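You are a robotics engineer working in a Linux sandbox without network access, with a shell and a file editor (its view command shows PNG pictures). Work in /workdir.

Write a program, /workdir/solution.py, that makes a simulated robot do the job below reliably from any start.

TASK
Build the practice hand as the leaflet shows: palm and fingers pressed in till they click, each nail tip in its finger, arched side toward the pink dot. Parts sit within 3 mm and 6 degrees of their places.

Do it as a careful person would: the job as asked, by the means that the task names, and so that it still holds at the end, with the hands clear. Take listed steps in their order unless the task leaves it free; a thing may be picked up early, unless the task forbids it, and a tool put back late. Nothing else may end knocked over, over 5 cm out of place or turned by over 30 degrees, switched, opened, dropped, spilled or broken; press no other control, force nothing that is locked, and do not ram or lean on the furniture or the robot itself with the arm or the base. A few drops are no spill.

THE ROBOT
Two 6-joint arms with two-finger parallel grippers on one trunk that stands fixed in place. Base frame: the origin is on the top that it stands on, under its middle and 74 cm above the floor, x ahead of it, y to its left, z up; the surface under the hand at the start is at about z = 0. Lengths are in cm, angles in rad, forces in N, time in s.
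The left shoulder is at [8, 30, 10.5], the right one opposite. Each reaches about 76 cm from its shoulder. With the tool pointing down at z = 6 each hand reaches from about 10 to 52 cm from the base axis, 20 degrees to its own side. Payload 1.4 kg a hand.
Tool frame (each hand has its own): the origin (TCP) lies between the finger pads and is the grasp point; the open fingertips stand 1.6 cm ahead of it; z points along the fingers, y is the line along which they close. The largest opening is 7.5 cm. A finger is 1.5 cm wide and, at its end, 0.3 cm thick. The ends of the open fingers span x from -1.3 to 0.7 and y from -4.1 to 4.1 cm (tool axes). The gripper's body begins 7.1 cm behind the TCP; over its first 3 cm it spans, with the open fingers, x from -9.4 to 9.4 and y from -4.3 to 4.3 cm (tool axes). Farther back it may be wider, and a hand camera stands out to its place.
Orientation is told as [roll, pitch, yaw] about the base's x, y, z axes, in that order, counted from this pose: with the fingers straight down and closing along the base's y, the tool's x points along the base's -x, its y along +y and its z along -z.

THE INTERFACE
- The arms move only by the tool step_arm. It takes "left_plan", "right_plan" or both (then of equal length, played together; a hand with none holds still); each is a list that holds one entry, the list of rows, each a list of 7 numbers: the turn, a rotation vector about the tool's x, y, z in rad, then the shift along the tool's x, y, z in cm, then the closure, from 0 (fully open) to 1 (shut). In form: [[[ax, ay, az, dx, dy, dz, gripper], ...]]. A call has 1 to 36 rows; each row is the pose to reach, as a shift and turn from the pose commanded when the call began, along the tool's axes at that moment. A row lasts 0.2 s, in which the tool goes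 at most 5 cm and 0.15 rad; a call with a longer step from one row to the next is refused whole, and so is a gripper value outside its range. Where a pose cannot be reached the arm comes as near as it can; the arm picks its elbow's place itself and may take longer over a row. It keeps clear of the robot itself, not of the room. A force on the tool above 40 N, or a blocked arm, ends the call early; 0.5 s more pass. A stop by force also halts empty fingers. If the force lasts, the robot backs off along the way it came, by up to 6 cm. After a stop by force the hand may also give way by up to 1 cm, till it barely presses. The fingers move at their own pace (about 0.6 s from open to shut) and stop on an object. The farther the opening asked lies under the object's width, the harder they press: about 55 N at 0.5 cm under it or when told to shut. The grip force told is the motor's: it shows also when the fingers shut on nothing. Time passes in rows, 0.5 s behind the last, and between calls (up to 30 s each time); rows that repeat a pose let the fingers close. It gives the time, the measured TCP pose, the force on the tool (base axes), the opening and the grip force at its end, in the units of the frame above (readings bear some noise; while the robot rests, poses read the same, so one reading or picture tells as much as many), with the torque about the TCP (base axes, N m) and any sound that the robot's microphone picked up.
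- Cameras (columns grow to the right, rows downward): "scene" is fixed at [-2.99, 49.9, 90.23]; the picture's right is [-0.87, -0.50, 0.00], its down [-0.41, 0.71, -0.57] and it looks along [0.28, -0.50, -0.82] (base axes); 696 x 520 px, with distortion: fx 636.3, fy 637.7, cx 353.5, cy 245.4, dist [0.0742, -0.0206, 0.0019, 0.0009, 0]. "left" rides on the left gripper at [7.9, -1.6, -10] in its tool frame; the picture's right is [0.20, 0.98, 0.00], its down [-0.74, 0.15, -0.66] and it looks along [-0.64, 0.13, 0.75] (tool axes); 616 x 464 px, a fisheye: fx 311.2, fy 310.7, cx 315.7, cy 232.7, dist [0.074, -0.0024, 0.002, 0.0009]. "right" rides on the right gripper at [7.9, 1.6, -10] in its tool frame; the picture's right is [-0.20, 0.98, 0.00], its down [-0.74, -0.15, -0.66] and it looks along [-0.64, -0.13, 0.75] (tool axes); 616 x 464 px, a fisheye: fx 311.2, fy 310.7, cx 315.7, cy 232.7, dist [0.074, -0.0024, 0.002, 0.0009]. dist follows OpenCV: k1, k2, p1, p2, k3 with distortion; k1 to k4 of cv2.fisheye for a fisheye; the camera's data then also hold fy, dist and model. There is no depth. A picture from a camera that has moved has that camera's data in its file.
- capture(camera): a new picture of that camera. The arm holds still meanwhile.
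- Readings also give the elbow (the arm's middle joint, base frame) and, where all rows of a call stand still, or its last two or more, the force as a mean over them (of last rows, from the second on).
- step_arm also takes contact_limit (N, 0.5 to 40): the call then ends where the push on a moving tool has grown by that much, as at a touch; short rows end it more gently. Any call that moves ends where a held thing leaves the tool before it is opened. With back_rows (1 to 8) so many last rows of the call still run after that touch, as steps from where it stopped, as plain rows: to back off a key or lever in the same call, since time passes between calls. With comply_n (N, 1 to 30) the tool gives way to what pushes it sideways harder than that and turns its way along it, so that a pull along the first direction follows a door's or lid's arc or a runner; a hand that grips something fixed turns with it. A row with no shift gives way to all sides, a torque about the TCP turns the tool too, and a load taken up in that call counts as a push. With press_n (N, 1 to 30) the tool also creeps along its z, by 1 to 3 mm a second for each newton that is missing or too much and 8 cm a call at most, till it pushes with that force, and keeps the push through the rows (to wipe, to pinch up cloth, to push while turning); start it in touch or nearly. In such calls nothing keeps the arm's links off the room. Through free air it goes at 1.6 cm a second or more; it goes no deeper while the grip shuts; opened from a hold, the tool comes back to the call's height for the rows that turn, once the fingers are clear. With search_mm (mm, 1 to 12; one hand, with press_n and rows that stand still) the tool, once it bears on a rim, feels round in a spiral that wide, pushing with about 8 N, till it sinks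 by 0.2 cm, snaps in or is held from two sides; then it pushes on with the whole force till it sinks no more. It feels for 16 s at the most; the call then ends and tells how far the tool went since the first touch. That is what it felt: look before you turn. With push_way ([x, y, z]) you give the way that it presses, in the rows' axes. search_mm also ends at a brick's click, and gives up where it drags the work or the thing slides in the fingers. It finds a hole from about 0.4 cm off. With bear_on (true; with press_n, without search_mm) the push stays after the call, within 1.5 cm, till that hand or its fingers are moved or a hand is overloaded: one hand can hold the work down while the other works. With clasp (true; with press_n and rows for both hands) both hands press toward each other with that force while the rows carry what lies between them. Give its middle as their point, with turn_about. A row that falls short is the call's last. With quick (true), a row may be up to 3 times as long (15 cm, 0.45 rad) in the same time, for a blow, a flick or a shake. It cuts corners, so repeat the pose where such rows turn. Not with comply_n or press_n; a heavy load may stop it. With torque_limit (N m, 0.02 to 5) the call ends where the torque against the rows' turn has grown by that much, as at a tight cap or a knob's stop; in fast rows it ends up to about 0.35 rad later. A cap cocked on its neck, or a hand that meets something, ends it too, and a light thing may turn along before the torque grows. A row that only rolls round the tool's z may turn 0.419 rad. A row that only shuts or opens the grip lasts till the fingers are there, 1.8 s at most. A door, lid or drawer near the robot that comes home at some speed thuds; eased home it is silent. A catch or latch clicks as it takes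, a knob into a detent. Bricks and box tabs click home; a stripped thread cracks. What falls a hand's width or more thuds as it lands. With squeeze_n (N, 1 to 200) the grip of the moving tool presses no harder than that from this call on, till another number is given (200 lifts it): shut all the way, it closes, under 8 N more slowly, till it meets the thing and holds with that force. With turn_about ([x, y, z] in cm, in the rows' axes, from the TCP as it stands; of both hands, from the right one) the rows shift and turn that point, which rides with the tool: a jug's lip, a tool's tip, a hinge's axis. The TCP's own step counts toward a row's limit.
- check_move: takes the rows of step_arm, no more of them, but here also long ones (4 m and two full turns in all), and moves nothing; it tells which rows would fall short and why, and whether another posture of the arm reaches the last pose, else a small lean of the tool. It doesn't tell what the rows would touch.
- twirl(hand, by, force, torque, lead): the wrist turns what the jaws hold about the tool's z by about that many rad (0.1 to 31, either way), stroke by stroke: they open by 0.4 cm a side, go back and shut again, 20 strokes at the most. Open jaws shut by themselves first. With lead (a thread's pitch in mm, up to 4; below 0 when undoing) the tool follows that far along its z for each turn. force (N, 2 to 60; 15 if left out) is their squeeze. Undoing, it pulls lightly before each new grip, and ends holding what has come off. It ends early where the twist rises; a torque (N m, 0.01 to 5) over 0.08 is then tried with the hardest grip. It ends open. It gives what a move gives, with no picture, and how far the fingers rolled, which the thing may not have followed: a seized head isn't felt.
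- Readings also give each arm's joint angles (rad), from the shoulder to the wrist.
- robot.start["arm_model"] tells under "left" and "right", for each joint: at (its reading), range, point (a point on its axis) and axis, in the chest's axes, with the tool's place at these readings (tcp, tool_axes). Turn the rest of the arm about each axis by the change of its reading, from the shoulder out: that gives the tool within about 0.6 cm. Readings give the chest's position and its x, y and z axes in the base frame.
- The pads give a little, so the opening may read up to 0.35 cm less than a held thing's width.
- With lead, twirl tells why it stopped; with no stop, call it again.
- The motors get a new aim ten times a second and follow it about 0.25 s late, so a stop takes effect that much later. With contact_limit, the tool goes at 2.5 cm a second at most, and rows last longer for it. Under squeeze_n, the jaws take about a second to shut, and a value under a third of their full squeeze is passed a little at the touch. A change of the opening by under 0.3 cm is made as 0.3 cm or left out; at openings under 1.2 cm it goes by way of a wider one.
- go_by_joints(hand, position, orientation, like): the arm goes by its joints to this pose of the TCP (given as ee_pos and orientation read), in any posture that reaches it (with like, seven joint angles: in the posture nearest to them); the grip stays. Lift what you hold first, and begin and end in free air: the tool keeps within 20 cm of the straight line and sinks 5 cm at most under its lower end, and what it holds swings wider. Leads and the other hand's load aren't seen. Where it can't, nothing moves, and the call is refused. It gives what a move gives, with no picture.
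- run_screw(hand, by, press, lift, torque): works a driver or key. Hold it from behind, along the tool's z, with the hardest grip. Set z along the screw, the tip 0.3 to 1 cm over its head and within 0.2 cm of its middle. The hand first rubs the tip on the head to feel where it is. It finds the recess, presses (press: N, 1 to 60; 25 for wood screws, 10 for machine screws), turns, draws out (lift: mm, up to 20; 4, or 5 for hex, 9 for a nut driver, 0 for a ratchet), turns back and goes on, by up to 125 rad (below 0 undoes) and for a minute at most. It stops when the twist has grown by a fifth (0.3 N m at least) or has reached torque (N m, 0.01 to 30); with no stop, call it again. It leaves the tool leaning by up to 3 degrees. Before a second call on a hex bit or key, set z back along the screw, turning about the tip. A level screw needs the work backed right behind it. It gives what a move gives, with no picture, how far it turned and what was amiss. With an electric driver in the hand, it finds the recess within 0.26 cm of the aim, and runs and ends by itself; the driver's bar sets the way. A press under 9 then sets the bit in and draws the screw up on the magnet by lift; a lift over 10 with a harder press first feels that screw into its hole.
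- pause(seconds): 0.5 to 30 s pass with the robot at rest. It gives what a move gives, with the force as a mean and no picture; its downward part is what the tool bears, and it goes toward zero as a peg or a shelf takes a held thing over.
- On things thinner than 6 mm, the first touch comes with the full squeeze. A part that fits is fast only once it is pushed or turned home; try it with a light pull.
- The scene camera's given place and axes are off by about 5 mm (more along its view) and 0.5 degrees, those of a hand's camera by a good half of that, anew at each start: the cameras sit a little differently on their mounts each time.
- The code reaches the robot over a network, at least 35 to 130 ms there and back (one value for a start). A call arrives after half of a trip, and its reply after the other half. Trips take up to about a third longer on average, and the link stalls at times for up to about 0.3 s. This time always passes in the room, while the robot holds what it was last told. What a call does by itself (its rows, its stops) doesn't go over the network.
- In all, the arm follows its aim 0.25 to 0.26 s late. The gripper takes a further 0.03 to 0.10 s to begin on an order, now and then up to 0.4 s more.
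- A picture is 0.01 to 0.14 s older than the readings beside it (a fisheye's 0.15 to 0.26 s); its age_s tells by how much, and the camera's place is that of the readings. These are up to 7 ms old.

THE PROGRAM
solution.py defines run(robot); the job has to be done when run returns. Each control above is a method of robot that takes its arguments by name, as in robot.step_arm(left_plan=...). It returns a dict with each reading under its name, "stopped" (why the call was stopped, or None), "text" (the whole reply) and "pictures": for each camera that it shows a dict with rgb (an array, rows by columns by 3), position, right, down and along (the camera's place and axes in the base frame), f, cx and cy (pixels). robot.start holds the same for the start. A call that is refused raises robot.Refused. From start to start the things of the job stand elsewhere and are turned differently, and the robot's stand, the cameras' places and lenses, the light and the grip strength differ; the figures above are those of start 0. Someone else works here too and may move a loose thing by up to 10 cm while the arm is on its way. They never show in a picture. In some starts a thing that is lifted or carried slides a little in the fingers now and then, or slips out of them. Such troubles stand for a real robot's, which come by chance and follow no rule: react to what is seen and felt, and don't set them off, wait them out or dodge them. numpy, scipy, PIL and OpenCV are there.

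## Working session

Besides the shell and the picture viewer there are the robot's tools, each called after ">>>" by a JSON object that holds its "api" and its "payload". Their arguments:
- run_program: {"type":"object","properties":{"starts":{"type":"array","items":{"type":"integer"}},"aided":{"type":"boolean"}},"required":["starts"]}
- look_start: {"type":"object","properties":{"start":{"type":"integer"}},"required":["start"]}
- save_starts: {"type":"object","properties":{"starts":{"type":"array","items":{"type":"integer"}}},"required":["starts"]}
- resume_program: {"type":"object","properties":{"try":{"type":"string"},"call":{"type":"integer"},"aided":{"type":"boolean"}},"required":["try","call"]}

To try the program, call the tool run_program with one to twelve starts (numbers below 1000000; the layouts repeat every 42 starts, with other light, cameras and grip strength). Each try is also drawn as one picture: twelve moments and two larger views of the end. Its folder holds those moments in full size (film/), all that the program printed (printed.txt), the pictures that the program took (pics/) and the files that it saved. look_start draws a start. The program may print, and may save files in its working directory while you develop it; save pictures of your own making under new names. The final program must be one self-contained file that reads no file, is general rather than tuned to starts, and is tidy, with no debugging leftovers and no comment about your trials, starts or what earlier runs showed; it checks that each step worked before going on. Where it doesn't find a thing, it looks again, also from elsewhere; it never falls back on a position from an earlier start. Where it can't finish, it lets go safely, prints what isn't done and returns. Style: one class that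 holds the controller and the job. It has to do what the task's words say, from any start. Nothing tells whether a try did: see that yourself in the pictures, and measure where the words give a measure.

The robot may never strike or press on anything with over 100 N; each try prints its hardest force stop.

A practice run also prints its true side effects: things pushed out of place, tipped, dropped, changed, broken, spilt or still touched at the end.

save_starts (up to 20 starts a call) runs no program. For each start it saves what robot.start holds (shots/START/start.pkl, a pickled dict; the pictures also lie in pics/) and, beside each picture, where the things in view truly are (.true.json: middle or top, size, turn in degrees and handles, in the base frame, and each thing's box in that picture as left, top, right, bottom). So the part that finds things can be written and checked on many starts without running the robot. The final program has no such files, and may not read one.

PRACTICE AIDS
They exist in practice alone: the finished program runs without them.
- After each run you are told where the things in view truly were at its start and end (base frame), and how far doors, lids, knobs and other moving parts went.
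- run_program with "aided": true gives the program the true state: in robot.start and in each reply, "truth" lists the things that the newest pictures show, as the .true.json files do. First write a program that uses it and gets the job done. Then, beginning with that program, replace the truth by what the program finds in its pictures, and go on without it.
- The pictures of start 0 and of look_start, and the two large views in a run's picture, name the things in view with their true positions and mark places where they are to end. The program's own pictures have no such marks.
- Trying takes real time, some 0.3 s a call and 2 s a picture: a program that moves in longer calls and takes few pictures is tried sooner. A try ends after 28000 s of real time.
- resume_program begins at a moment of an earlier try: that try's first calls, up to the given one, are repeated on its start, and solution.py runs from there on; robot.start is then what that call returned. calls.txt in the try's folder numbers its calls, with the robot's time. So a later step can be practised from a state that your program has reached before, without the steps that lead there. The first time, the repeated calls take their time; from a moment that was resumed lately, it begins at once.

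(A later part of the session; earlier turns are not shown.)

```bash
cd /workdir/dev; cat p57_find.py p55_look.py
```

```text
    # ------------------------------------------------------------ finding

    def hidden(self, pic, points, near, support=None):
        """Pixels of points, and which of them are out of sight, far off or over 14 cm from `near`."""
        eye = self.where(self.cameras[pic["name"]])
        balls = [self.arm_balls(arm, arm.q)[:JAW_BALLS if arm.name == pic["name"] else None] for arm in self.arms.values()]
        balls += [carried(self.where(t), t.kind.balls) for t in self.found() if t is not support] + [filled(ROBOT_BODY)]
        balls = carried(inv(eye), np.vstack(balls) + [0, 0, 0, 0.35]).astype(np.float32)
        local = app(inv(eye), points).astype(np.float32)
        pixels = project(pic, local)
        hidden = ~in_picture(pic, pixels) | (local[:, 2] < 1) | (norm(local) > 2 * eye[2, 3])
        if near is not None:
            hidden |= norm((points - near)[:, :2]) > 14
        if support is not None:
            hidden |= distance(placed(support.kind.prisms, self.where(support))[0], points) > 4
        for k in np.array_split(np.flatnonzero(~hidden), 20):
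            hidden[k] = behind_balls(local[k], balls)
        return pixels, hidden

    def flattened(self, pic, near, support):
        """A picture laid flat on the table or on a support's top: the height, the colours and which cells show."""
        level = 0.0 if support is None else 2 * support.kind.prisms[0].half[2]
        pixels, hidden = self.hidden(pic, np.stack(grid(TABLE_X, TABLE_Y, [level]), -1), near, support)
        shape = len(TABLE_X), len(TABLE_Y)
        return level, sample(pic["soft"], pixels.reshape(*shape, 2)), ~hidden.reshape(shape)

    def supports(self):
        return [thing for thing in self.found() if thing.name in SUPPORTS]

    def lay_found(self, thing, T, far, turned):
        solids = [placed(support.kind.prisms, self.where(support))[0] for support in self.supports()]
        leaning = thing.fell and gap_to_prisms(carried(T, thing.kind.balls), solids) < 0.4
        self.lay(thing, T, far, turned, 0.01 if thing.kind.slot is None else 2.5 * turned, 0.15 if leaning else 0.004)
        thing.may_have_rolled, thing.ways = thing.kind.rolls, np.zeros(4) if thing.kind.tamps else None

    def settled(self, thing, T, eye):
        """The pose in which a thing that shows at T from `eye` rests on the table, or leans on a support's edge."""
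        middle = app(T, thing.kind.balls[:, :3]).mean(0)
        tilts = np.stack(grid(np.linspace(-0.6, 0.6, 25), np.linspace(-0.6, 0.6, 25), [0]), -1)
        poses = shift(*middle) @ pose(rexp(tilts)) @ shift(*-middle) @ T
        corners, floors = app(poses, thing.kind.mesh.corners[::2]), 0.0
        for support in self.supports():
            solid = placed(support.kind.prisms, self.where(support))[0]
            over = distance(solid, corners * [1, 1, 0] + solid.half[2] * Z) < -0.1
            floors = np.maximum(floors, 2 * solid.half[2] * over)
        lifts = (floors - corners[..., 2]).max(-1)
        k = (lifts + 0.3 * norm(tilts)).argmin()
        return shift(*lifts[k] * (eye - middle) / (eye - middle)[2]) @ poses[k]

    def sightings(self, pic, thing, maps):
        """Where a thing may be in a picture: the merit, the quality of its outline, the thing and its pose."""
        eye, tried, finds = self.where(self.cameras[pic["name"]])[:3, 3], [], []
        for level, colours, shown in maps:
            signs = (evidence(colours, thing.kind.tone) * shown).astype(np.float32)
            tried += [(score, shift(0, 0, level) @ T, False) for score, T in candidates(signs, thing.kind, eye - level * Z)]
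        if thing.name == "stand":
            tried = [(score, self.toward_dot(pic, T), False) for score, T, _ in tried[:3]]
        for score, T, _ in tried * thing.fell:
            leaning = self.settled(thing, T, eye)
            tried += [(score, leaning, True)] * int(leaning[2, :3] @ T[2, :3] < np.cos(0.07))
        for score, T, leans in tried:
            if T is not None:
                self.lay_found(thing, T, 0.3, 0.12)
                family = self.family(thing)
                fit = self.match([pic], family)
                quality = np.mean([self.quality(fit, thing), self.quality(fit, *family)])
                T = T @ nudge(fit.change[thing.slot])
                finds.append((score + 2 * quality, quality, thing, self.settled(thing, T, eye) if leans else T))
        thing.T = None
        return finds

    def toward_dot(self, pic, T):
        """Turns a pose of the stand to where its pink dot shows; None if it doesn't."""
        poses = T @ pose(rz(np.radians(range(0, 360, 3))))
        pixels = project(pic, app(inv(self.where(self.cameras[pic["name"]])) @ poses, oval(0.5, 0.9, 1.37, 0, -4.42, 8)))
        pink = (likeness(sample(pic["soft"], pixels), PINK) * in_picture(pic, pixels)).mean(1)
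        return None if pink.max() < 0.4 else poses[pink.argmax() * (pink[0] < 0.6 * pink.max())]

    def check_dot(self, pic, stand):
        turned = self.toward_dot(pic, stand.T)
        if turned is not None and not np.allclose(turned, stand.T):
            print('   dot', fmt(twist(inv(stand.T) @ turned)))  # DEV
            self.reframe(stand, inv(stand.T) @ turned)
            self.loosen(stand, 0.1 * np.eye(6)[5])

    def search(self, pic, things, near=None):
        """Looks for things on the table in a picture, all over it or within 14 cm of a point.

        Earlier finds vie with the new ones, unless the picture shows their place from near by.
        """
        self.snapshot([pic], things, near, None)  # DEV
        before, finds = [thing.T if thing.parent is None else None for thing in things], []
        for thing in things:
            thing.T, thing.sure = None, False
        maps = [self.flattened(pic, near, support) for support in [None] + self.supports() * any(t.fell for t in things)]
        for thing, last in zip(things, before):
            if last is not None and (near is None or self.hidden(pic, app(last, thing.kind.balls[:, :3]), near)[1].mean() > 0.3):
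                finds.append((thing.merit * (near is None), 1.0, thing, last))
            finds += self.sightings(pic, thing, maps if thing.fell else maps[:1])
        for merit, quality, thing, T in sorted(finds, key=lambda find: -find[0]):
            taken = [s for other in self.found() for s in placed(other.kind.prisms, self.where(other))]
            if thing.T is None and quality > 0.58 and gap_to_prisms(carried(T, thing.kind.balls), taken) > -0.4:
                self.lay_found(thing, T, 0.4, 0.05)
                thing.merit = merit
        self.searched(pic, things, finds)  # DEV

    def search_leaflet(self, pic):
        """The leaflet is a printed sheet behind the stand; it leans back from an edge with bare table before it."""
        self.snapshot([pic], 'leaflet')  # DEV
        light, green = np.log(pic["soft"].mean(-1) + 15), greenness(pic["soft"])
        printed = cv2.blur((abs(cv2.GaussianBlur(light, (0, 0), 2.5) - light) > 0.1).astype(np.float32), (31, 31))
        signs = np.dstack([(1 - green) * np.clip(15 * printed - 0.3, -0.3, 1) - green, green]).astype(np.float32)
        x, up = grid(np.linspace(-20, 20, 7), [0.8, 4, 9, 15])
        sheet = np.c_[x, np.outer(up, [np.sin(0.47), np.cos(0.47)])]
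        border = np.vstack([np.c_[np.linspace(-21, 21, 12), np.full(12, -1.0), np.zeros(12)],
                            [[x, y, 0] for x in (-22.5, 22.5) for y in (0, 1, 2)]])
        into, best = inv(self.where(self.cameras[pic["name"]])), np.array([0, 19, 0])
        for spans, counts in (([48, 15, 0.45], (49, 31, 19)), ([2, 1.5, 0.06], (11, 11, 11))):
            places = best + np.stack(grid(*[np.linspace(-span, span, n) for span, n in zip(spans, counts)]), -1)
            poses, scores = self.things["stand"].T @ pose(rz(places[:, 2]), places * [1, 1, 0]), 0
            for layer, points in enumerate((sheet, border)):
                pixels = project(pic, app(into @ poses, points))
                scores = scores + (sample(signs, pixels)[..., layer] * in_picture(pic, pixels)).mean(1)
            scores *= unit(inv(into @ poses)[:, :3, 3]) @ rx(-0.47) @ Y < -0.4
            best = places[scores.argmax()]
        return scores.max(), poses[scores.argmax()]

    def find_leaflet(self):
        best = (0.0, self.things["stand"].T @ shift(20, 20, 0))
        for arm in [self.arms["right"], self.arms["left"]] * 2:
            points = app(best[1], np.stack(grid([-23, -10, 10, 23], [0], [0, 10]), -1))
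            if self.watch(arm, points, (32, 48), (0.3, 0.9), prefer=lambda ways: -ways @ best[1][:3, 1]):
                self.settle()
                pic = self.capture(arm.name)
                best = max(best, self.search_leaflet(pic), key=lambda find: find[0])
                self.leaflet_seen(pic, best)  # DEV
            self.park(arm)
            if best[0] > 1.6:
                break
        if best[0] > 1.2:
            self.lay(self.things["leaflet"], best[1], 1.0, 0.04)
            self.unseen = [s for s in self.unseen if s is not LEAFLET_ZONE]

    def look_at(self, points, reach, dips, ignore=(), prefer=None):
        """A picture of some points by the nearest free hand that can see them; None if none can."""
        for arm in sorted(self.arms.values(), key=lambda arm: norm(points.mean(0) - shoulder(arm.name))):
            if arm.held is None:
                self.park(self.other(arm))
                self.ready_jaws(arm, max(arm.opening, 3.0))
                if self.watch(arm, points, reach, dips, ignore, prefer=prefer):
                    self.settle()
                    return self.capture(arm.name)
        return None

    def hunt(self, things, first):
        """Looks over the table from one place after another, beginning near a point, till things are found."""
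        spots = sorted(np.stack(grid([14.0, 34, 54], [-36.0, -12, 12, 36], [0]), -1), key=lambda spot: norm(spot - first))
        views = [(first * [1, 1, 0], 10, 26)] + [(first * [1, 1, 0], 5, 17)] * 2 * things[0].fell
        for spot, radius, far in views + [(spot, 10, 26) for spot in spots] + views + [(spot, 10, 22) for spot in spots]:
            missing = [thing for thing in things if thing.T is None]
            pic = missing and self.look_at(spot + oval(radius, radius, 0, count=8), (far, far + 10), (0.8, 1.5))
            missing += [t for t in self.found() if t.parent is None and not t.sure and t.kind.tone != GREY
                        and any(t.kind.tone == lost.kind.tone for lost in missing)]
            for group in ([t for t in missing if not t.kind.holds], [t for t in missing if t.kind.holds]):
                if pic and group:
                    self.search(pic, group)

    def confirm(self, pic, part):
        """Whether a picture shows a part, and the rack that it may stand in, where they are thought to be."""
        if not self.is_found(part):
            return False
        family = self.family(part)
        if part.parent is None:
            return self.recognise([pic], part, family, SLIGHT)
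        self.check_way(pic, part.parent)
        return self.recognise([pic], part.parent, family, SLIGHT) and self.recognise([pic], part, family, SLIGHT, [JARRED] * 12)

    def locate(self, part):
        """Makes sure of a part's place from near by, and hunts for it if it isn't there."""
        for attempt in range(6):
            root = part.parent or part
            if not self.is_found(root):
                self.hunt([root], root.last)
            if not self.is_found(root):
                break
            root.last = self.where(root)[:3, 3]
            T, by_its_end = self.where(part), part is root and bool(part.kind.tamps)
            points = np.vstack([app(self.where(thing), thing.kind.balls[:, :3]) for thing in [part] + self.family(part) * (part is not root)])
            pic = self.look_at(points, (16 - 3 * by_its_end, 24 + 3 * attempt), (0.6, 1.4) if part is root else (0.35, 0.8),
                               self.family(part), lambda ways: by_its_end * (2 * abs(ways @ T[:3, 2]) - 0.3 * ways @ T[:3, 2]))
            if pic is None:
                continue
            if part is root or not self.confirm(pic, part):
                twins = [t for t in self.things.values() if t.parent is None and t is not root and t.kind.slot is not None]
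                self.search(pic, [root] + twins * (root.kind.slot is not None and not root.fell), root.last)
                if not self.confirm(pic, part):
                    if attempt >= 2 and part is not root and self.is_found(part):
                        self.lose(part)
                    continue
            root.sure = True
            return self.check_roll(part)
        if part.T is None and part.name in RACKED:  # the next try looks in its rack once more
            rack, T = RACKED[part.name]
            self.put(part, self.things[rack], T, IN_SEAT)
            part.parent.sure = False
        raise Trouble(f"the {part.name} wasn't found", 5)

    def calibrate_arm(self, arm):
        """Learns an arm's errors by looking at the stand from several sides."""
        stand, sides = self.things["stand"], []
        for _ in range(9):
            points = app(self.where(stand), np.vstack([oval(6, 6, 1, count=8), [[0, 0, 7], [0, -4.4, 1.5]]]))
            if len(sides) < 5 and self.watch(arm, points, (20, 30), (0.5, 1.4), [stand], prefer=lambda ways: 2 * np.min(
                    [norm(ways - side) for side in sides or [-Z]], 0)):
                self.settle()
                pic = self.capture(arm.name)
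                self.snapshot([pic], stand, [], 'cal'); self.shots += 1  # DEV
                fit = self.match([pic], [stand])
                self.correct(fit.change)
                again = self.match([pic], [stand], fit.change)
                print('   cal', arm.name, '%.2f %.0f' % (self.quality(again, stand), again.strain))  # DEV
                if self.quality(again, stand) > 0.6:
                    self.accept(again)
                    self.check_dot(pic, stand)
                    sides.append(unit(self.where(self.cameras[arm.name])[:3, 3] - points.mean(0)))
                else:
                    self.correct(-fit.change)
        self.park(arm)

    def survey(self):
        """Calibrates the cameras and the arms, and finds all the things."""
        for hand in SIDE:
            self.balance(self.develop(hand, self.lenses[hand]))
        self.follow({hand: np.vstack([self.line(arm, shift(-3, 0, 5) @ self.where(arm)), self.rest_postures(arm)[0]])
                     for hand, arm in self.arms.items()})
        self.calibrate_cameras()
        stand = self.things["stand"]
        self.hunt([stand], np.array([32.0, 8, 0]))
        if stand.T is None:
            raise Trouble("the stand wasn't found")
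        self.lay(stand, stand.T, 2.5, 0.08)
        self.unseen = [LOW_THINGS, LEAFLET_ZONE, *placed([BACK_WALL], stand.T)]
        for arm in self.arms.values():
            self.park(self.other(arm))
            self.calibrate_arm(arm)
        stand.sure = True
        self.find_leaflet()
        self.hunt([thing for thing in self.things.values() if thing.parent is None and thing.name != "leaflet"], stand.T[:3, 3])
        self.unseen = [s for s in self.unseen if s is not LOW_THINGS]

    # ------------------------------------------------------------ looking

    def balance(self, pic):
        """Sets a camera's white from the green of the table."""
        x, y = grid(np.arange(5.0, 55), np.arange(-45.0, 55))
        pixels = project(pic, app(inv(self.where(self.cameras[pic["name"]])), np.c_[x, y, 0 * x]))
        colours = sample(cv2.blur(pic["rgb"].astype(np.float32), (5, 5)), pixels[None, in_picture(pic, pixels)])[0]
        colours = colours[colours[:, 1] > 0.6 * np.percentile(colours[:, 1], 90)]
        redness = chroma(colours)[:, 0]
        table = np.median(colours[redness < np.percentile(redness, 10) + 0.06], 0)
        red, yellow = TONES[TABLE]
        self.gains[pic["name"]] = (124 * np.exp([red, 0, red / 2 - yellow]) - 4) / table

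    def calibrate_cameras(self):
        """Finds how each hand's camera sits from its own jaws, at two openings."""
        for closure in (0.5, 0.0):
            for arm in self.arms.values():
                arm.closure = closure
            self.play({hand: [arm.aim] * 5 for hand, arm in self.arms.items()})
            for hand, arm in self.arms.items():
                pic = self.capture(hand)
                for _ in range(2):
                    self.accept(self.match([pic], [arm]))

    def share_seen(self, arm, eyes, points, hiding):
        """For camera poses, the share of the points that neither the gripper nor the given balls hide."""
        local, pic = app(inv(eyes), points), self.lenses[arm.name]
        seen = in_picture(pic, project(pic, local), 20) & ~behind_balls(local, carried(inv(eyes), hiding))
        for opening in (arm.opening - 0.8, arm.opening + 0.8):
            ahead = depth(unit(local).reshape(-1, 3), gripper_mesh(opening), inv(self.cameras[arm.name].T))
            seen &= ahead.reshape(seen.shape) > norm(local)
        return seen.mean(-1)

    def viewpoints(self, arm, points, reach, dips, ignore=(), partner=None, count=4000):
        """Free postures whose camera looks at some points: joints, camera poses and the share seen."""
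        heading, dip, roll, far, x, y = self.rng.uniform([-np.pi, dips[0], -np.pi, reach[0], -0.15, -0.25],
                                                         [np.pi, dips[1], np.pi, reach[1], 0.5, 0.25], (count, 6)).T
        R = rz(heading) @ ry(dip + np.pi / 2) @ rz(roll)
        eyes = pose(R @ rx(-x) @ ry(y), points.mean(0) - far[:, None] * R[:, :, 2])
        q = self.joints_for(arm, eyes @ inv(self.cameras[arm.name].T))
        k = np.flatnonzero(margin(q) > 0.08)[:400]
        k = k[self.room(arm, q[k], partner=None if partner is None else np.vstack(partner)) > 2.5][:150] if len(k) else k
        if not len(k):
            return q[k], eyes[k], far[k]
        other = self.other(arm)
        hiding = [carried(self.where(t), t.kind.balls) for t in self.found() if not any(t is i for i in ignore)]
        hiding = np.vstack(hiding + [self.arm_balls(other, other.q) if partner is None else partner[1]])
        hiding = hiding[norm(hiding[:, :3] - points.mean(0)) < reach[1] + 4]
        return q[k], eyes[k], self.share_seen(arm, eyes[k], points, hiding)

    def settle(self):
        self.read(self.robot.pause(seconds=0.6))

    def watch(self, arm, points, reach, dips, ignore=(), partner=None, prefer=None):
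        """Takes an arm's camera to where it sees some points well; prefer(ways) rates the sides to look from."""
        q, eyes, share = self.viewpoints(arm, points, reach, dips, ignore, partner, 8000)
        ways = eyes[:, :3, 3] - points.mean(0)
        merit = 3 * share - 0.06 * norm(ways) - 0.1 * norm(q - arm.q) + (prefer(unit(ways)) if prefer else 0)
        for k in np.argsort(-merit)[:4]:
            if share[k] > 0.5:
                way = self.route(arm, q[k])
                if way is not None:
                    return self.follow({arm.name: way})
        return False

    @staticmethod
    def quality(fit, *bodies):
        """How well the outlines of bodies lie on edges, from 0 to 1; a short outline counts for less."""
        items = [item for item in fit.items if any(item.body is body for body in bodies)]
        return sum(item.score * item.count for item in items) / (6 + sum(item.count for item in items))

    def explain(self, pics, body, about, story, start):
        """Fits pictures under one story of what has moved, beginning from a change of the estimate."""
        self.loosen(body, story.doubt)
        for thing in about:
            if thing.parent is None and thing is not body:
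                self.loosen(thing, story.nudged * np.array([1, 1, 0, 0, 0, 0.2]))
        for pic in pics:
            offsets = self.arms[pic["name"]].slot.start + np.arange(6)
            self.spread[offsets, offsets] += story.astray ** 2
        self.correct(start)
        fit = self.match(pics, [body, *about], start)
        flaws = sum(max(0.7 - item.score, 0) * min(item.count / 150, 1) for item in fit.items)
        merit = self.quality(fit, body) - 0.5 * flaws - story.price - 0.0015 * fit.strain
        return SimpleNamespace(merit=merit, fit=fit, story=story, change=start + fit.change, memory=self.memory())

    def recognise(self, pics, body, about, doubt, wider=()):
        """Takes in what pictures show of a body and those about it.

        It may have moved as far as `doubt` says. While that fits badly, less likely stories are tried: the
        things about it were nudged, the arms are astray, or one of the `wider` doubts holds.
        """
        def story(doubt, price, nudged=0.0, astray=0.0, scatter=0.0):
            return SimpleNamespace(doubt=doubt, price=price, nudged=nudged, astray=astray, scatter=scatter)

        self.snapshot(pics, body, about, doubt, wider)  # DEV
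        stories = [story(0.03 * doubt, 0), story(doubt, 0.015), story(doubt, 0.03, 0.25), None, story(doubt, 0.03, astray=0.008),
                   story(doubt, 0.05, 1.0), story(doubt, 0.05, astray=0.025), story(doubt, 0.015, scatter=1), None]
        for k, wide in enumerate(wider):
            stories += [story(wide, 0.04, scatter=1)] + [None] * (k % 2)
        memory, best = self.memory(), None
        for attempt, told in enumerate(stories):
            start = np.zeros(len(self.spread)) if told else best.change.copy()
            start[body.slot] += self.rng.multivariate_normal(np.zeros(6), (told or best.story).doubt) * (told.scatter if told else 0.2)
            trial = self.explain(pics, body, about, told or best.story, start)
            self.recall(memory)
            best = trial if best is None or trial.merit > best.merit else best
            if best.merit > (0.62 if attempt < 8 else 0.5) and best.fit.strain < (30 if attempt < 8 else 60):
                break
        self.recall(best.memory)
        self.seen(pics, best.fit, body, f"{attempt}{'n' * (best.story.nudged > 0)}{'a' * (best.story.astray > 0)}")  # DEV
        if self.quality(best.fit, body) < 0.44:
            self.recall(memory)
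            return False
        self.accept(best.fit)
        self.fit = best.fit
        return True

    def variants(self, pics, body, moves, doubt):
        """Fits pictures with a body, and what stands on it, moved in several ways; the estimate stays as it is."""
        memory, fits = self.memory(), []
        for T in moves:
            self.reframe(body, T)
            self.loosen(body, doubt)
            fit = self.match(pics, [thing for thing in self.found() if self.rides_on(thing, body)])
            fit.merit, fit.memory = sum(item.count * (item.score - 0.35) for item in fit.items), self.memory()
            fits.append(fit)
            self.recall(memory)
        return fits

    def check_way(self, pic, rack):
        """Turns a rack end for end if what stands in it shows better that way."""
        fits = self.variants([pic], rack, [np.eye(4), HALF_TURN], SLIGHT)
        print('   way %.0f %.0f' % (fits[0].merit, fits[1].merit))  # DEV
        if fits[1].merit > fits[0].merit + CLEAR_MARGIN:
            self.reframe(rack, HALF_TURN)

    def check_arch(self, part):
        """Weighs up, look by look, which way round a nail is that has lain loose; its arch shows from an end or in its seat."""
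        eyes = np.array([self.where(self.cameras[pic["name"]])[:3, 3] for pic in self.fit.pics])
        end_on = abs(unit(app(inv(self.where(part)), eyes))[:, 2]).max() > 0.4
        fits = self.variants(self.fit.pics, part, NAIL_TURNS, [0.1, 0.1, 0.15, 0.03, 0.05, 0.1])
        merits = np.array([self.quality(fit, part) for fit in fits])
        if not end_on and part.parent is not self.things[SEATS[part.name].base]:
            merits = merits.reshape(2, 2).max(1).repeat(2)
        part.ways = part.ways + merits
        print('   arch', np.round(merits, 2), '->', np.round(part.ways - part.ways[0], 2))  # DEV
        best = part.ways.argmax()
        if best:
            self.reframe(part, NAIL_TURNS[best])
            part.ways, part.home = part.ways[np.arange(4) ^ best], False
            raise Trouble(f"the {part.name} is the other way round", 0.3)

    def check_roll(self, part):
        """Tries a finger that has lain loose at several rolls in the latest pictures; the ledge at its tip tells."""
        if part.ways is not None:
            self.check_arch(part)
        if not part.may_have_rolled:
            return
        rolls = np.arange(0, 6, np.pi / (4 if part.parent is None else 2))
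        fits = self.variants(self.fit.pics, part, pose(rz(rolls)), [0.01, 0.01, 0.02, 0.005, 0.005, 0.25])
        merits = np.array([fit.merit for fit in fits]) - CLEAR_MARGIN * (rolls > 0)
        print('   roll', np.round(merits[1:] + CLEAR_MARGIN - merits[0]))  # DEV
        if merits.argmax() > 0:
            self.recall(fits[merits.argmax()].memory)
            self.accept(fits[merits.argmax()])
            raise Trouble(f"the {part.name} is turned another way")
        part.may_have_rolled = part.parent is None or merits[0] - merits[np.cos(rolls) < 0.1].max() < 3 * CLEAR_MARGIN

    def shows(self, body):
        """Whether the latest pictures leave it open that a body is where it is thought to be."""
        items = [item for item in self.fit.items if item.body is body]
        return sum(item.count for item in items) < 40 or self.quality(self.fit, body) > 0.3

    def study(self, arms, body, about, doubt, wider=()):
        self.settle()
        return self.recognise([self.capture(arm.name) for arm in arms], body, about, doubt, wider)

    def family(self, body):
        """The things that belong with a body: all that stands on the same thing on the table."""
        while body.parent is not None and not self.is_arm(body.parent):
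            body = body.parent
        return [thing for thing in self.found() if self.rides_on(thing, body)]
```

```bash
cd /workdir/dev; cat p50_control.py
```

```text
# ---------------------------------------------------------------- the robot and its job

# What an arm's readings leave out, joint by joint: a fixed offset, give under torque, slack and a
# rest that changes with posture; then the shift and turn of its base. Means and deviations.
ARM_ERROR = np.array([[0] * 6, [1, 1, 0.5, 3, 5, 1], [-2.2, 0, 0, -0.2, 0, -1], [0] * 6, [0] * 6]) / 1000
ARM_DOUBT = np.array([[20, 25, 30, 35, 35, 35], [0.5, 0.5, 0.5, 1.5, 2, 1], [0.8] * 6, [1.5, 1.5, 1.5, 3, 3, 3],
                      [800, 800, 800, 15, 15, 15]]) / 1000
FRICTION_LAG = np.array([[5, 5, 5, 7, 7, 10], [0, 1.7, 1.9, 7, 7, 0]]) / 1000  # rad unloaded, and per N m
PICTURE_DOUBT = np.array([0.012] * 3 + [0.002] * 3)
EMPTY = 0.07  # jaws that shut further hold nothing
HANDOVER_COST, TRIES, CLEAR_MARGIN = 2.5, 24, 10
HALF_TURN, END_FOR_END = pose(rz(np.pi)), pose(ry(np.pi), (0, 0, 3.52))
NAIL_TURNS = [np.eye(4), HALF_TURN, END_FOR_END, END_FOR_END @ HALF_TURN]
GRIP_FORCES, TOP_FORCES, LONGEST_LEAD = (10, 15, 19, 23, 27), (15, 20, 24, 28, 32, 36), 24.0
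UNSEATED = np.diag(np.square([0.05, 0.05, 0.2, 0.05, 0.05, 0.05]))
JARRED = np.diag(np.square([0.1, 0.1, 0.35, 0.22, 0.15, 0.1]))
SLIGHT = np.diag(np.square([0.1, 0.1, 0.02, 0.01, 0.01, 0.02]))


class Trouble(Exception):
    """A step went wrong, and is to be tried again; its weight is the number of tries that it uses up."""

    def __init__(self, text, weight=1):
        super().__init__(text)
        self.weight = weight


class HandBuilder:
    """Drives both arms, keeps an estimate of where everything is, and builds the practice hand."""

    def __init__(self, robot):
        self.robot, self.rng = robot, np.random.default_rng(0)
        self.spread = np.zeros((0, 0))  # covariance of all that is estimated
        self.arms, self.things, self.cameras = {}, {}, {}
        for hand in SIDE:
            arm = SimpleNamespace(name=hand, error=ARM_ERROR.copy(), slot=self.new_slot(ARM_DOUBT.ravel()),
                                  q=None, aim=None, closure=0.0, opening=FULL_OPENING, held=None, hold=None,
                                  synced=False, friction=np.outer([-1, 1], np.ones(6)), lead=np.zeros(6))
            self.arms[hand] = arm
            self.cameras[hand] = self.new_body(hand, None, arm, nominal_mount(hand), [0.25] * 3 + [0.004] * 3)
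        for name, shape in KINDS.items():
            self.things[name] = self.new_body(name, shape)
        for name, (rack, T) in RACKED.items():
            self.put(self.things[name], self.things[rack], T, IN_SEAT)
        self.unseen = [LOW_THINGS, LEAFLET_ZONE, *CORNER_WALLS]  # what may stand in the way, for all that is known
        self.shunned = []  # hands and tool poses at which something went wrong
        self.sounds, self.fit = [], None
        self.lenses = robot.start["pictures"]
        self.gains = {name: np.ones(3) for name in self.cameras}
        self.read(robot.start)

    # ------------------------------------------------------------ the estimate

    def new_slot(self, doubt):
        size = len(self.spread)
        self.spread = np.pad(self.spread, (0, len(doubt)))
        self.spread[size:, size:] = np.diag(np.square(doubt))
        return slice(size, size + len(doubt))

    def new_body(self, name, kind, parent=None, T=None, doubt=(0,) * 6):
        """Something with a pose T on its parent (a body, an arm or the table); None while it isn't found."""
        return SimpleNamespace(name=name, kind=kind, parent=parent, T=T, slot=self.new_slot(doubt),
                               last=OPEN_TABLE, merit=0.0, ways=None, sure=False, may_have_rolled=False, fell=False,
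                               maybe_seated=False, clicked=False, pushed=0, unseen=0, missed=0, home=False)

    def put(self, body, parent, T, doubt):
        """Sets a body anew; its doubt is six deviations or a covariance, in its own frame."""
        body.parent, body.T = parent, T
        self.spread[body.slot] = self.spread[:, body.slot] = 0
        self.loosen(body, doubt)

    def loosen(self, body, doubt):
        self.spread[body.slot, body.slot] += doubt if np.ndim(doubt) == 2 else np.diag(np.square(doubt))

    def reframe(self, body, T):
        """Takes a body to lie at T from where it was thought to lie, as surely as before."""
        into = adjoint(inv(T))
        body.T, self.spread = body.T @ T, self.spread.copy()
        self.spread[body.slot] = into @ self.spread[body.slot]
        self.spread[:, body.slot] = self.spread[:, body.slot] @ into.T

    def lay(self, body, T, far, turned, rolled=0.01, tilted=0.004):
        """Sets a body on the table, unsure by `far` along it, `turned` about the upright, `rolled` about its own z."""
        into = np.kron(np.eye(2), T[:3, :3].T)
        doubt = into @ np.diag(np.square([far, far, 4 * tilted, tilted, tilted, turned])) @ into.T
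        doubt[5, 5] += rolled ** 2
        self.put(body, None, T, doubt)

    def lose(self, thing):
        """Gives up a thing's place; one that fell just over its rack may have dropped back into it."""
        thing.last, held = self.where(thing)[:3, 3], self.is_arm(thing.parent)
        thing.parent, thing.T, thing.sure, thing.home, thing.fell = None, None, False, False, True
        for rack in self.racks_near(shift(*thing.last)):
            name, T = RACKED.get(thing.name, (None, np.eye(4)))
            rack.sure = False
            if held and rack.name == name and norm((self.where(rack) @ T)[:3, 3] - thing.last) < 4:
                self.put(thing, rack, T, IN_SEAT)

    def racks_near(self, T):
        return [rack for rack in self.found()
                if self.is_rack(rack) and distance(placed(rack.kind.prisms, self.where(rack))[0], T[:3, 3] * [1, 1, 0]) < 7]

    def is_arm(self, body):
        return any(body is arm for arm in self.arms.values())

    @staticmethod
    def is_rack(body):
        return body is not None and body.name.endswith("rack")

    def other(self, arm):
        return self.arms[OTHER[arm.name]]

    @staticmethod
    def error_terms(arm, q, lag):
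        ones = np.ones_like(q)
        return np.stack([ones, weight_torque(arm.name, q) - STIFFNESS * lag, ones * np.tanh(lag / 0.004), ones], -2)

    def true_joints(self, arm, q, lag=0.0):
        return q + (self.error_terms(arm, q, lag) * arm.error[:4]).sum(-2)

    @staticmethod
    def base_error(arm):
        base = shift(*shoulder(arm.name))
        return base @ nudge(arm.error[4]) @ inv(base)

    def tool_pose(self, arm, q, lag=0.0):
        return self.base_error(arm) @ fk(arm.name, self.true_joints(arm, q, lag))

    def joints_for(self, arm, T, lag=0.0):
        """The joint readings at which the tool truly stands at T."""
        q = ik(arm.name, inv(self.base_error(arm)) @ T)
        return q - (self.error_terms(arm, q - arm.error[0], lag) * arm.error[:4]).sum(-2)

    def where(self, body):
        if body is None:
            return np.eye(4)
        if self.is_arm(body):
            return self.tool_pose(body, body.q, body.aim - body.q)
        return self.where(body.parent) @ body.T

    def sway(self, body):
        """How a body moves in the base frame with each estimated number."""
        if body is None:
            return np.zeros((6, len(self.spread)))
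        if self.is_arm(body):
            rates, lag = self.sway(None), body.aim - body.q
            joints = jacobian(body.name, self.true_joints(body, body.q, lag), np.zeros(3))
            rates[:, body.slot] = np.hstack([joints * term for term in self.error_terms(body, body.q, lag)]
                                            + [adjoint(shift(*shoulder(body.name)))])
            return rates
        rates = self.sway(body.parent)
        rates[:, body.slot] += adjoint(self.where(body))
        return rates

    def relative_sway(self, body, reference):
        return adjoint(inv(self.where(body))) @ (self.sway(body) - self.sway(reference))

    def correct(self, change):
        for arm in self.arms.values():
            arm.error = arm.error + change[arm.slot].reshape(5, 6)
        for body in [*self.cameras.values(), *self.things.values()]:
            if body.T is not None:
                body.T = body.T @ nudge(change[body.slot])

    def memory(self):
        return (self.spread.copy(), [(arm, arm.error) for arm in self.arms.values()],
                [(body, body.T) for body in [*self.cameras.values(), *self.things.values()]])

    def recall(self, memory):
        self.spread = memory[0].copy()
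        for arm, error in memory[1]:
            arm.error = error
        for body, T in memory[2]:
            body.T = T

    def found(self):
        return [thing for thing in self.things.values() if self.is_found(thing)]

    def is_found(self, body):
        return body is None or self.is_arm(body) or (body.T is not None and self.is_found(body.parent))

    # ------------------------------------------------------------ seeing

    def capture(self, name):
        return self.develop(name, self.robot.capture(camera=name)["pictures"][name])

    def develop(self, name, pic):
        soft = cv2.GaussianBlur(pic["rgb"].astype(np.float32), (0, 0), 0.6) * self.gains[name].astype(np.float32)
        return dict(pic, name=name, soft=soft, grain=grain(soft))

    def stage(self, pic):
        """Lists in a picture all that is expected in it, in the camera's frame."""
        into = inv(self.where(self.cameras[pic["name"]]))
        shapes = [(arm, gripper_mesh(arm.opening)) for arm in self.arms.values()]
        shapes += [(thing, thing.kind.mesh) for thing in self.found()]
        pic["items"] = [SimpleNamespace(body=body, mesh=mesh, T=into @ self.where(body), pic=pic)
                        for body, mesh in shapes]
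        balls = [self.arm_balls(arm, arm.q)[JAW_BALLS:] for arm in self.arms.values() if arm.name != pic["name"]]
        pic["balls"] = carried(into, np.vstack(balls + [filled(ROBOT_BODY[:2])]))
        return pic["items"]

    def match(self, pics, bodies, moved_by=None):
        """Fits bodies to pictures that were taken as the robot now stands; the estimate stays as it is."""
        items = [item for pic in pics for item in self.stage(pic) if any(item.body is body for body in bodies)
                 and in_picture(pic, project(pic, app(item.T, item.mesh.corners[::3]))).any()]
        fit = SimpleNamespace(pics=pics, items=items, change=np.zeros(len(self.spread)), gained=0.0, strain=0.0)
        if items:
            A = np.vstack([self.relative_sway(item.body, self.cameras[item.pic["name"]]) for item in items])
            shared = self.spread @ A.T
            spread = A @ shared + np.diag(np.tile(PICTURE_DOUBT ** 2, len(items)))
            expected = np.zeros(len(A)) if moved_by is None else -A @ moved_by
            motions, weight = fit_items(items, expected, spread)
            pull = np.linalg.solve(spread, motions - expected)
            fit.change, fit.strain = shared @ pull - (0 if moved_by is None else moved_by), pull @ (motions - expected)
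            fit.gained = shared @ np.linalg.solve(np.eye(len(A)) + weight @ spread, weight) @ shared.T
        return fit

    def accept(self, fit):
        self.correct(fit.change)
        self.spread = self.spread - fit.gained
        self.spread = (self.spread + self.spread.T) / 2

    # ------------------------------------------------------------ free space

    def arm_balls(self, arm, q, openings=None):
        gripper = gripper_balls(arm.name, *(openings or [arm.opening]))
        q, base = self.true_joints(arm, q), self.base_error(arm)
        links = link_balls(arm.name, q)
        links[..., :3] = links[..., :3] @ base[:3, :3].T + base[:3, 3]
        return np.concatenate([carried(base @ fk(arm.name, q), gripper), links], -2)

    def rides_on(self, body, carrier):
        return body is carrier or (body is not None and not self.is_arm(body) and self.rides_on(body.parent, carrier))

    def obstacles(self, arm, ignore=()):
        things = [t for t in self.found() if not self.rides_on(t, arm) and not any(t is i for i in ignore)]
        return FIXTURES + self.unseen + [s for thing in things for s in placed(thing.kind.prisms, self.where(thing))]

    def room(self, arm, q, ignore=(), openings=None, partner=None):
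        """The gap that postures leave to the table, the things and the robot itself, both truly and as it reads."""
        other = self.other(arm)
        jaws, body, links = np.split(self.arm_balls(arm, q, openings), [-LINK_BALLS - BODY_BALLS, -LINK_BALLS], -2)
        if arm.held is not None and not any(arm.held is i for i in ignore):
            jaws = np.concatenate([carried(self.tool_pose(arm, q) @ arm.held.T, arm.held.kind.balls), jaws], -2)
        balls = np.concatenate([jaws, np.concatenate([body, links[..., 4:, :]], -2) + [0, 0, 0, 0.7]], -2)
        partner = self.arm_balls(other, other.q) if partner is None else partner
        read = carried(fk(arm.name, q), np.vstack([jaw_balls(max(openings or [arm.opening]))[::5], gripper_balls(arm.name)]))
        return np.min([gap_to_table(balls), gap_to_prisms(balls, self.obstacles(arm, ignore), 3.0), gap_to_balls(balls, partner, 3.0),
                       gap_to_own_arm(np.concatenate([jaws[..., ::5, :], body], -2), links),
                       gap_to_own_arm(read, link_balls(arm.name, q)), gap_to_prisms(read, KEEP_OUT, 3.0),
                       gap_to_balls(read, link_balls(other.name, other.q)[:2], 4.8) - 1.8], 0)

    # ------------------------------------------------------------ moving

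    def read(self, reply):
        self.reply = reply
        self.sounds += re.findall("snap|pop|thud", str(reply.get("heard")))
        for hand, arm in self.arms.items():
            R = Rotation.from_euler("xyz", reply[hand + "_orientation"]).as_matrix() @ DOWN
            q, arm.opening = ik(hand, pose(R, reply[hand + "_ee_pos"])), reply[hand + "_grip_width"]
            if arm.q is not None:
                keep, rest = np.exp(-max(norm(q - arm.q) - 0.004, 0) / 0.8), np.arange(18, 24) + arm.slot.start
                arm.error[3] *= keep
                self.spread[rest] *= keep
                self.spread[:, rest] *= keep
                self.spread[rest, rest] += (1 - keep ** 2) * ARM_DOUBT[3] ** 2
            arm.q = q
            if not arm.synced:
                arm.aim, arm.lead = q, np.zeros(6)
        return reply

    def sync(self, arm):
        """Gives the arm its present pose as its aim, so that later rows count from a known pose."""
        T = fk(arm.name, arm.q)
        try:
            reply = self.robot.go_by_joints(hand=arm.name, position=T[:3, 3].tolist(),
                                            orientation=Rotation.from_matrix(T[:3, :3] @ DOWN).as_euler("xyz").tolist())
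        except self.robot.Refused:
            return
        arm.aim, arm.synced = arm.q, not reply["stopped"]
        self.other(arm).synced &= arm.synced
        self.read(reply)

    def play(self, aims, **options):
        """Sends rows of joint aims, by hand; tells whether all of them were played."""
        for hand in aims:
            if not self.arms[hand].synced:
                self.sync(self.arms[hand])
        aims = {hand: self.short_rows(self.arms[hand], rows) for hand, rows in aims.items()}
        count = max(len(rows) for rows in aims.values())
        for first in range(0, count, 36):
            plans = {}
            for hand, rows in aims.items():
                arm = self.arms[hand]
                rows = rows[np.minimum(np.arange(first, min(first + 36, count)), len(rows) - 1)]
                steps = twist(inv(fk(hand, arm.aim)) @ fk(hand, rows))
                plans[hand + "_plan"] = [np.c_[steps[:, 3:], steps[:, :3], np.full(len(rows), arm.closure)].tolist()]
                arm.aim = rows[-1]
            try:
                reply = self.robot.step_arm(**plans, **options)
            except self.robot.Refused as refusal:
                for hand in aims:
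                    self.arms[hand].synced = False
                raise Trouble(f"a move was refused: {refusal}")
            whole = not reply["stopped"] and not any(re.search("out of reach|leant on", key) and hand in key
                                                     for key in reply for hand in aims)
            for hand, arm in self.arms.items():  # a stop resets the aims of both hands
                arm.synced &= whole if hand in aims else not reply["stopped"]
            self.read(reply)
            self.check_holds()
            if not whole:
                return False
        return True

    def check_holds(self):
        stopped = str(self.reply["stopped"])
        for arm in self.arms.values():
            part = arm.held
            if part is not None and (arm.opening < EMPTY or ("left the tool" in stopped and f"({arm.name} " in stopped)):
                arm.held = arm.hold = None
                if part.parent is arm:
                    self.lose(part)
                    raise Trouble(f"the {part.name} slipped out of the {arm.name} hand")

    @staticmethod
    def short_rows(arm, rows):
        """Splits the rows that would step too far."""
        rows = np.vstack([arm.aim, rows])
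        T = fk(arm.name, rows)
        steps = twist(inv(T[:-1]) @ T[1:])
        sizes = np.maximum(norm(steps[:, :3]) / 4.9, norm(steps[:, 3:]) / 0.147)
        parts = np.where(sizes < 1, 1, np.ceil(1.3 * sizes)).astype(int)
        return np.vstack([np.linspace(a, b, n + 1)[1:] for a, b, n in zip(rows, rows[1:], parts)])

    @staticmethod
    def paced(arm, way, pace):
        """Rows along a way through joint space, easing in and out; at pace 1 they are nearly the longest allowed."""
        way = np.vstack([way[:1]] + [between(a, b, 0.02) for a, b in zip(way, way[1:])])
        T = fk(arm.name, way)
        steps = twist(inv(T[:-1]) @ T[1:])
        costs = np.max([norm(steps[:, :3]) / 4.2, norm(steps[:, 3:]) / 0.125, abs(np.diff(way, axis=0)).max(1) / 0.16], 0)
        marks = np.r_[0, np.cumsum(costs + 1e-9)]
        count = int(np.ceil(marks[-1] / pace)) + 2
        speeds = np.minimum(np.minimum(np.arange(1, count + 1), np.arange(count, 0, -1)) * 0.5, 1)
        speeds[[0, -1]] = 0.35
        at = np.cumsum(speeds) / speeds.sum() * marks[-1]
        return np.stack([np.interp(at, marks, joint) for joint in way.T], -1)

    @staticmethod
    def lags(arm, q):
        """How far friction holds each joint back on its way down and on its way up."""
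        return arm.friction * (FRICTION_LAG[0] + FRICTION_LAG[1] * abs(weight_torque(arm.name, q)))

    def led(self, arm, rows):
        """Aims that run ahead of the wanted joint angles by what friction holds each joint back."""
        aims, last = [], arm.q
        arm.lead = np.clip(arm.aim - arm.q, *self.lags(arm, arm.q))
        for q in rows:
            arm.lead = np.clip(arm.lead + 6 * (q - last), *self.lags(arm, q))
            aims.append(q + arm.lead)
            last = q
        return aims

    def follow(self, ways, pace=1.0, hold=2, learn=True):
        """Takes arms from where they are along ways through joint space; if hindered, they back off."""
        aims, moving, tracks = {}, {}, {}
        for hand, way in ways.items():
            arm = self.arms[hand]
            if not arm.synced:
                self.sync(arm)
            way = np.vstack([arm.q, way])
            moving[hand], tracks[hand] = way[-1] - way[-2], self.paced(arm, way, pace)
            rows = self.led(arm, tracks[hand])
            aims[hand] = rows + rows[-1:] * hold
        whole = self.play(aims)
        for hand in () if whole else ways:
            reached = norm(tracks[hand] - self.arms[hand].q).argmin()
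            self.play({hand: tracks[hand][reached::-1][:int(5 / pace)]})
        for hand in ways if whole and learn else ():
            arm = self.arms[hand]
            seen = np.clip(abs(arm.friction) * (arm.aim - arm.q) / self.lags(arm, arm.q), 0.3, 2)
            for friction, share, sign in zip(arm.friction, seen, (-1, 1)):
                friction += 0.2 * (sign * share - friction) * (sign * moving[hand] > 0.03)
        return whole

    def rest_postures(self, arm):
        s = SIDE[arm.name]
        return np.array([[yaw * s, q2, q3, q4, 0, 0] for yaw in (0.5, 0, -0.5)
                         for q2, q3, q4 in ((-0.5, 1.6, 1.0), (0.0, 1.1, 1.2))])

    def route(self, arm, goal):
        ends = self.tool_pose(arm, np.array([arm.q, goal]))
        exits = self.joints_for(arm, np.vstack([shift(0, 0, up) @ ends @ shift(0, 0, -back)
                                                for up, back in ((0, 4), (0, 8), (4, 0), (8, 0), (5, 5))]))
        vias = np.vstack([exits[margin(exits) > 0.05], self.rest_postures(arm)])
        return find_route(arm.q, goal, lambda q: self.room(arm, q), vias, self.rng)

    def park(self, arm):
        rest = self.rest_postures(arm)[0]
        if abs(arm.q - rest).max() > 0.05:
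            way, other = self.route(arm, rest), self.other(arm)
            if way is None and other.held is None:
                clear = self.route(other, self.rest_postures(other)[0])
                way = clear and self.follow({other.name: clear}) and self.route(arm, rest)
            if not way or not self.follow({arm.name: way}, hold=0, learn=False):
                raise Trouble(f"the {arm.name} arm can't go to its rest")

    def travel(self, arm, goal, onward=()):
        """Takes an arm to a posture; the other makes way if it stands near that or the onward postures."""
        other = self.other(arm)
        if margin(goal) < -0.01 or self.room(arm, goal, partner=NOBODY) < -0.1:
            raise Trouble(f"no room for the {arm.name} arm")
        balls = self.arm_balls(arm, np.vstack([goal, *onward]))
        if other.held is None and gap_to_balls(balls, self.arm_balls(other, other.q)).min() < 2.5:
            self.park(other)
        way = self.route(arm, goal)
        if way is None and other.held is None:
            self.park(other)
            way = self.route(arm, goal)
        if way is None:
            raise Trouble(f"no free way for the {arm.name} arm")
        if not self.follow({arm.name: way}):
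            self.shunned.append((arm, self.tool_pose(arm, goal)))
            raise Trouble(f"the {arm.name} arm was stopped: {self.reply['stopped']}")

    def line(self, arm, *corners):
        """Joint angles that take the tool straight from pose to pose, beginning where it is."""
        poses = [self.where(arm)]
        for corner in corners:
            start, step = poses[-1], twist(inv(poses[-1]) @ corner)
            count = 1 + int(norm(step[:3]) / 0.5 + norm(step[3:]) / 0.05)
            poses += list(start @ nudge(np.linspace(0, 1, count + 1)[1:, None] * step))
        return np.clip(self.joints_for(arm, np.array(poses[1:])), LOW, HIGH)

    def glide(self, arm, *corners, pace=0.2):
        if not self.follow({arm.name: self.line(arm, *corners)}, pace, learn=False):
            raise Trouble(f"the {arm.name} arm didn't get all the way")

    def ready_jaws(self, arm, opening):
        """Opens or shuts empty jaws where they meet nothing."""
        if abs(opening - arm.opening) > 0.2:
            if self.room(arm, arm.q, openings=list(np.linspace(arm.opening, opening, 4))) < 0.8:
                self.park(arm)
            self.set_jaws(arm, opening)

    def set_jaws(self, arm, opening):
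        arm.closure = float(np.clip(1 - opening / FULL_OPENING, 0, 1))
        self.play({arm.name: [arm.aim] * 2})
```

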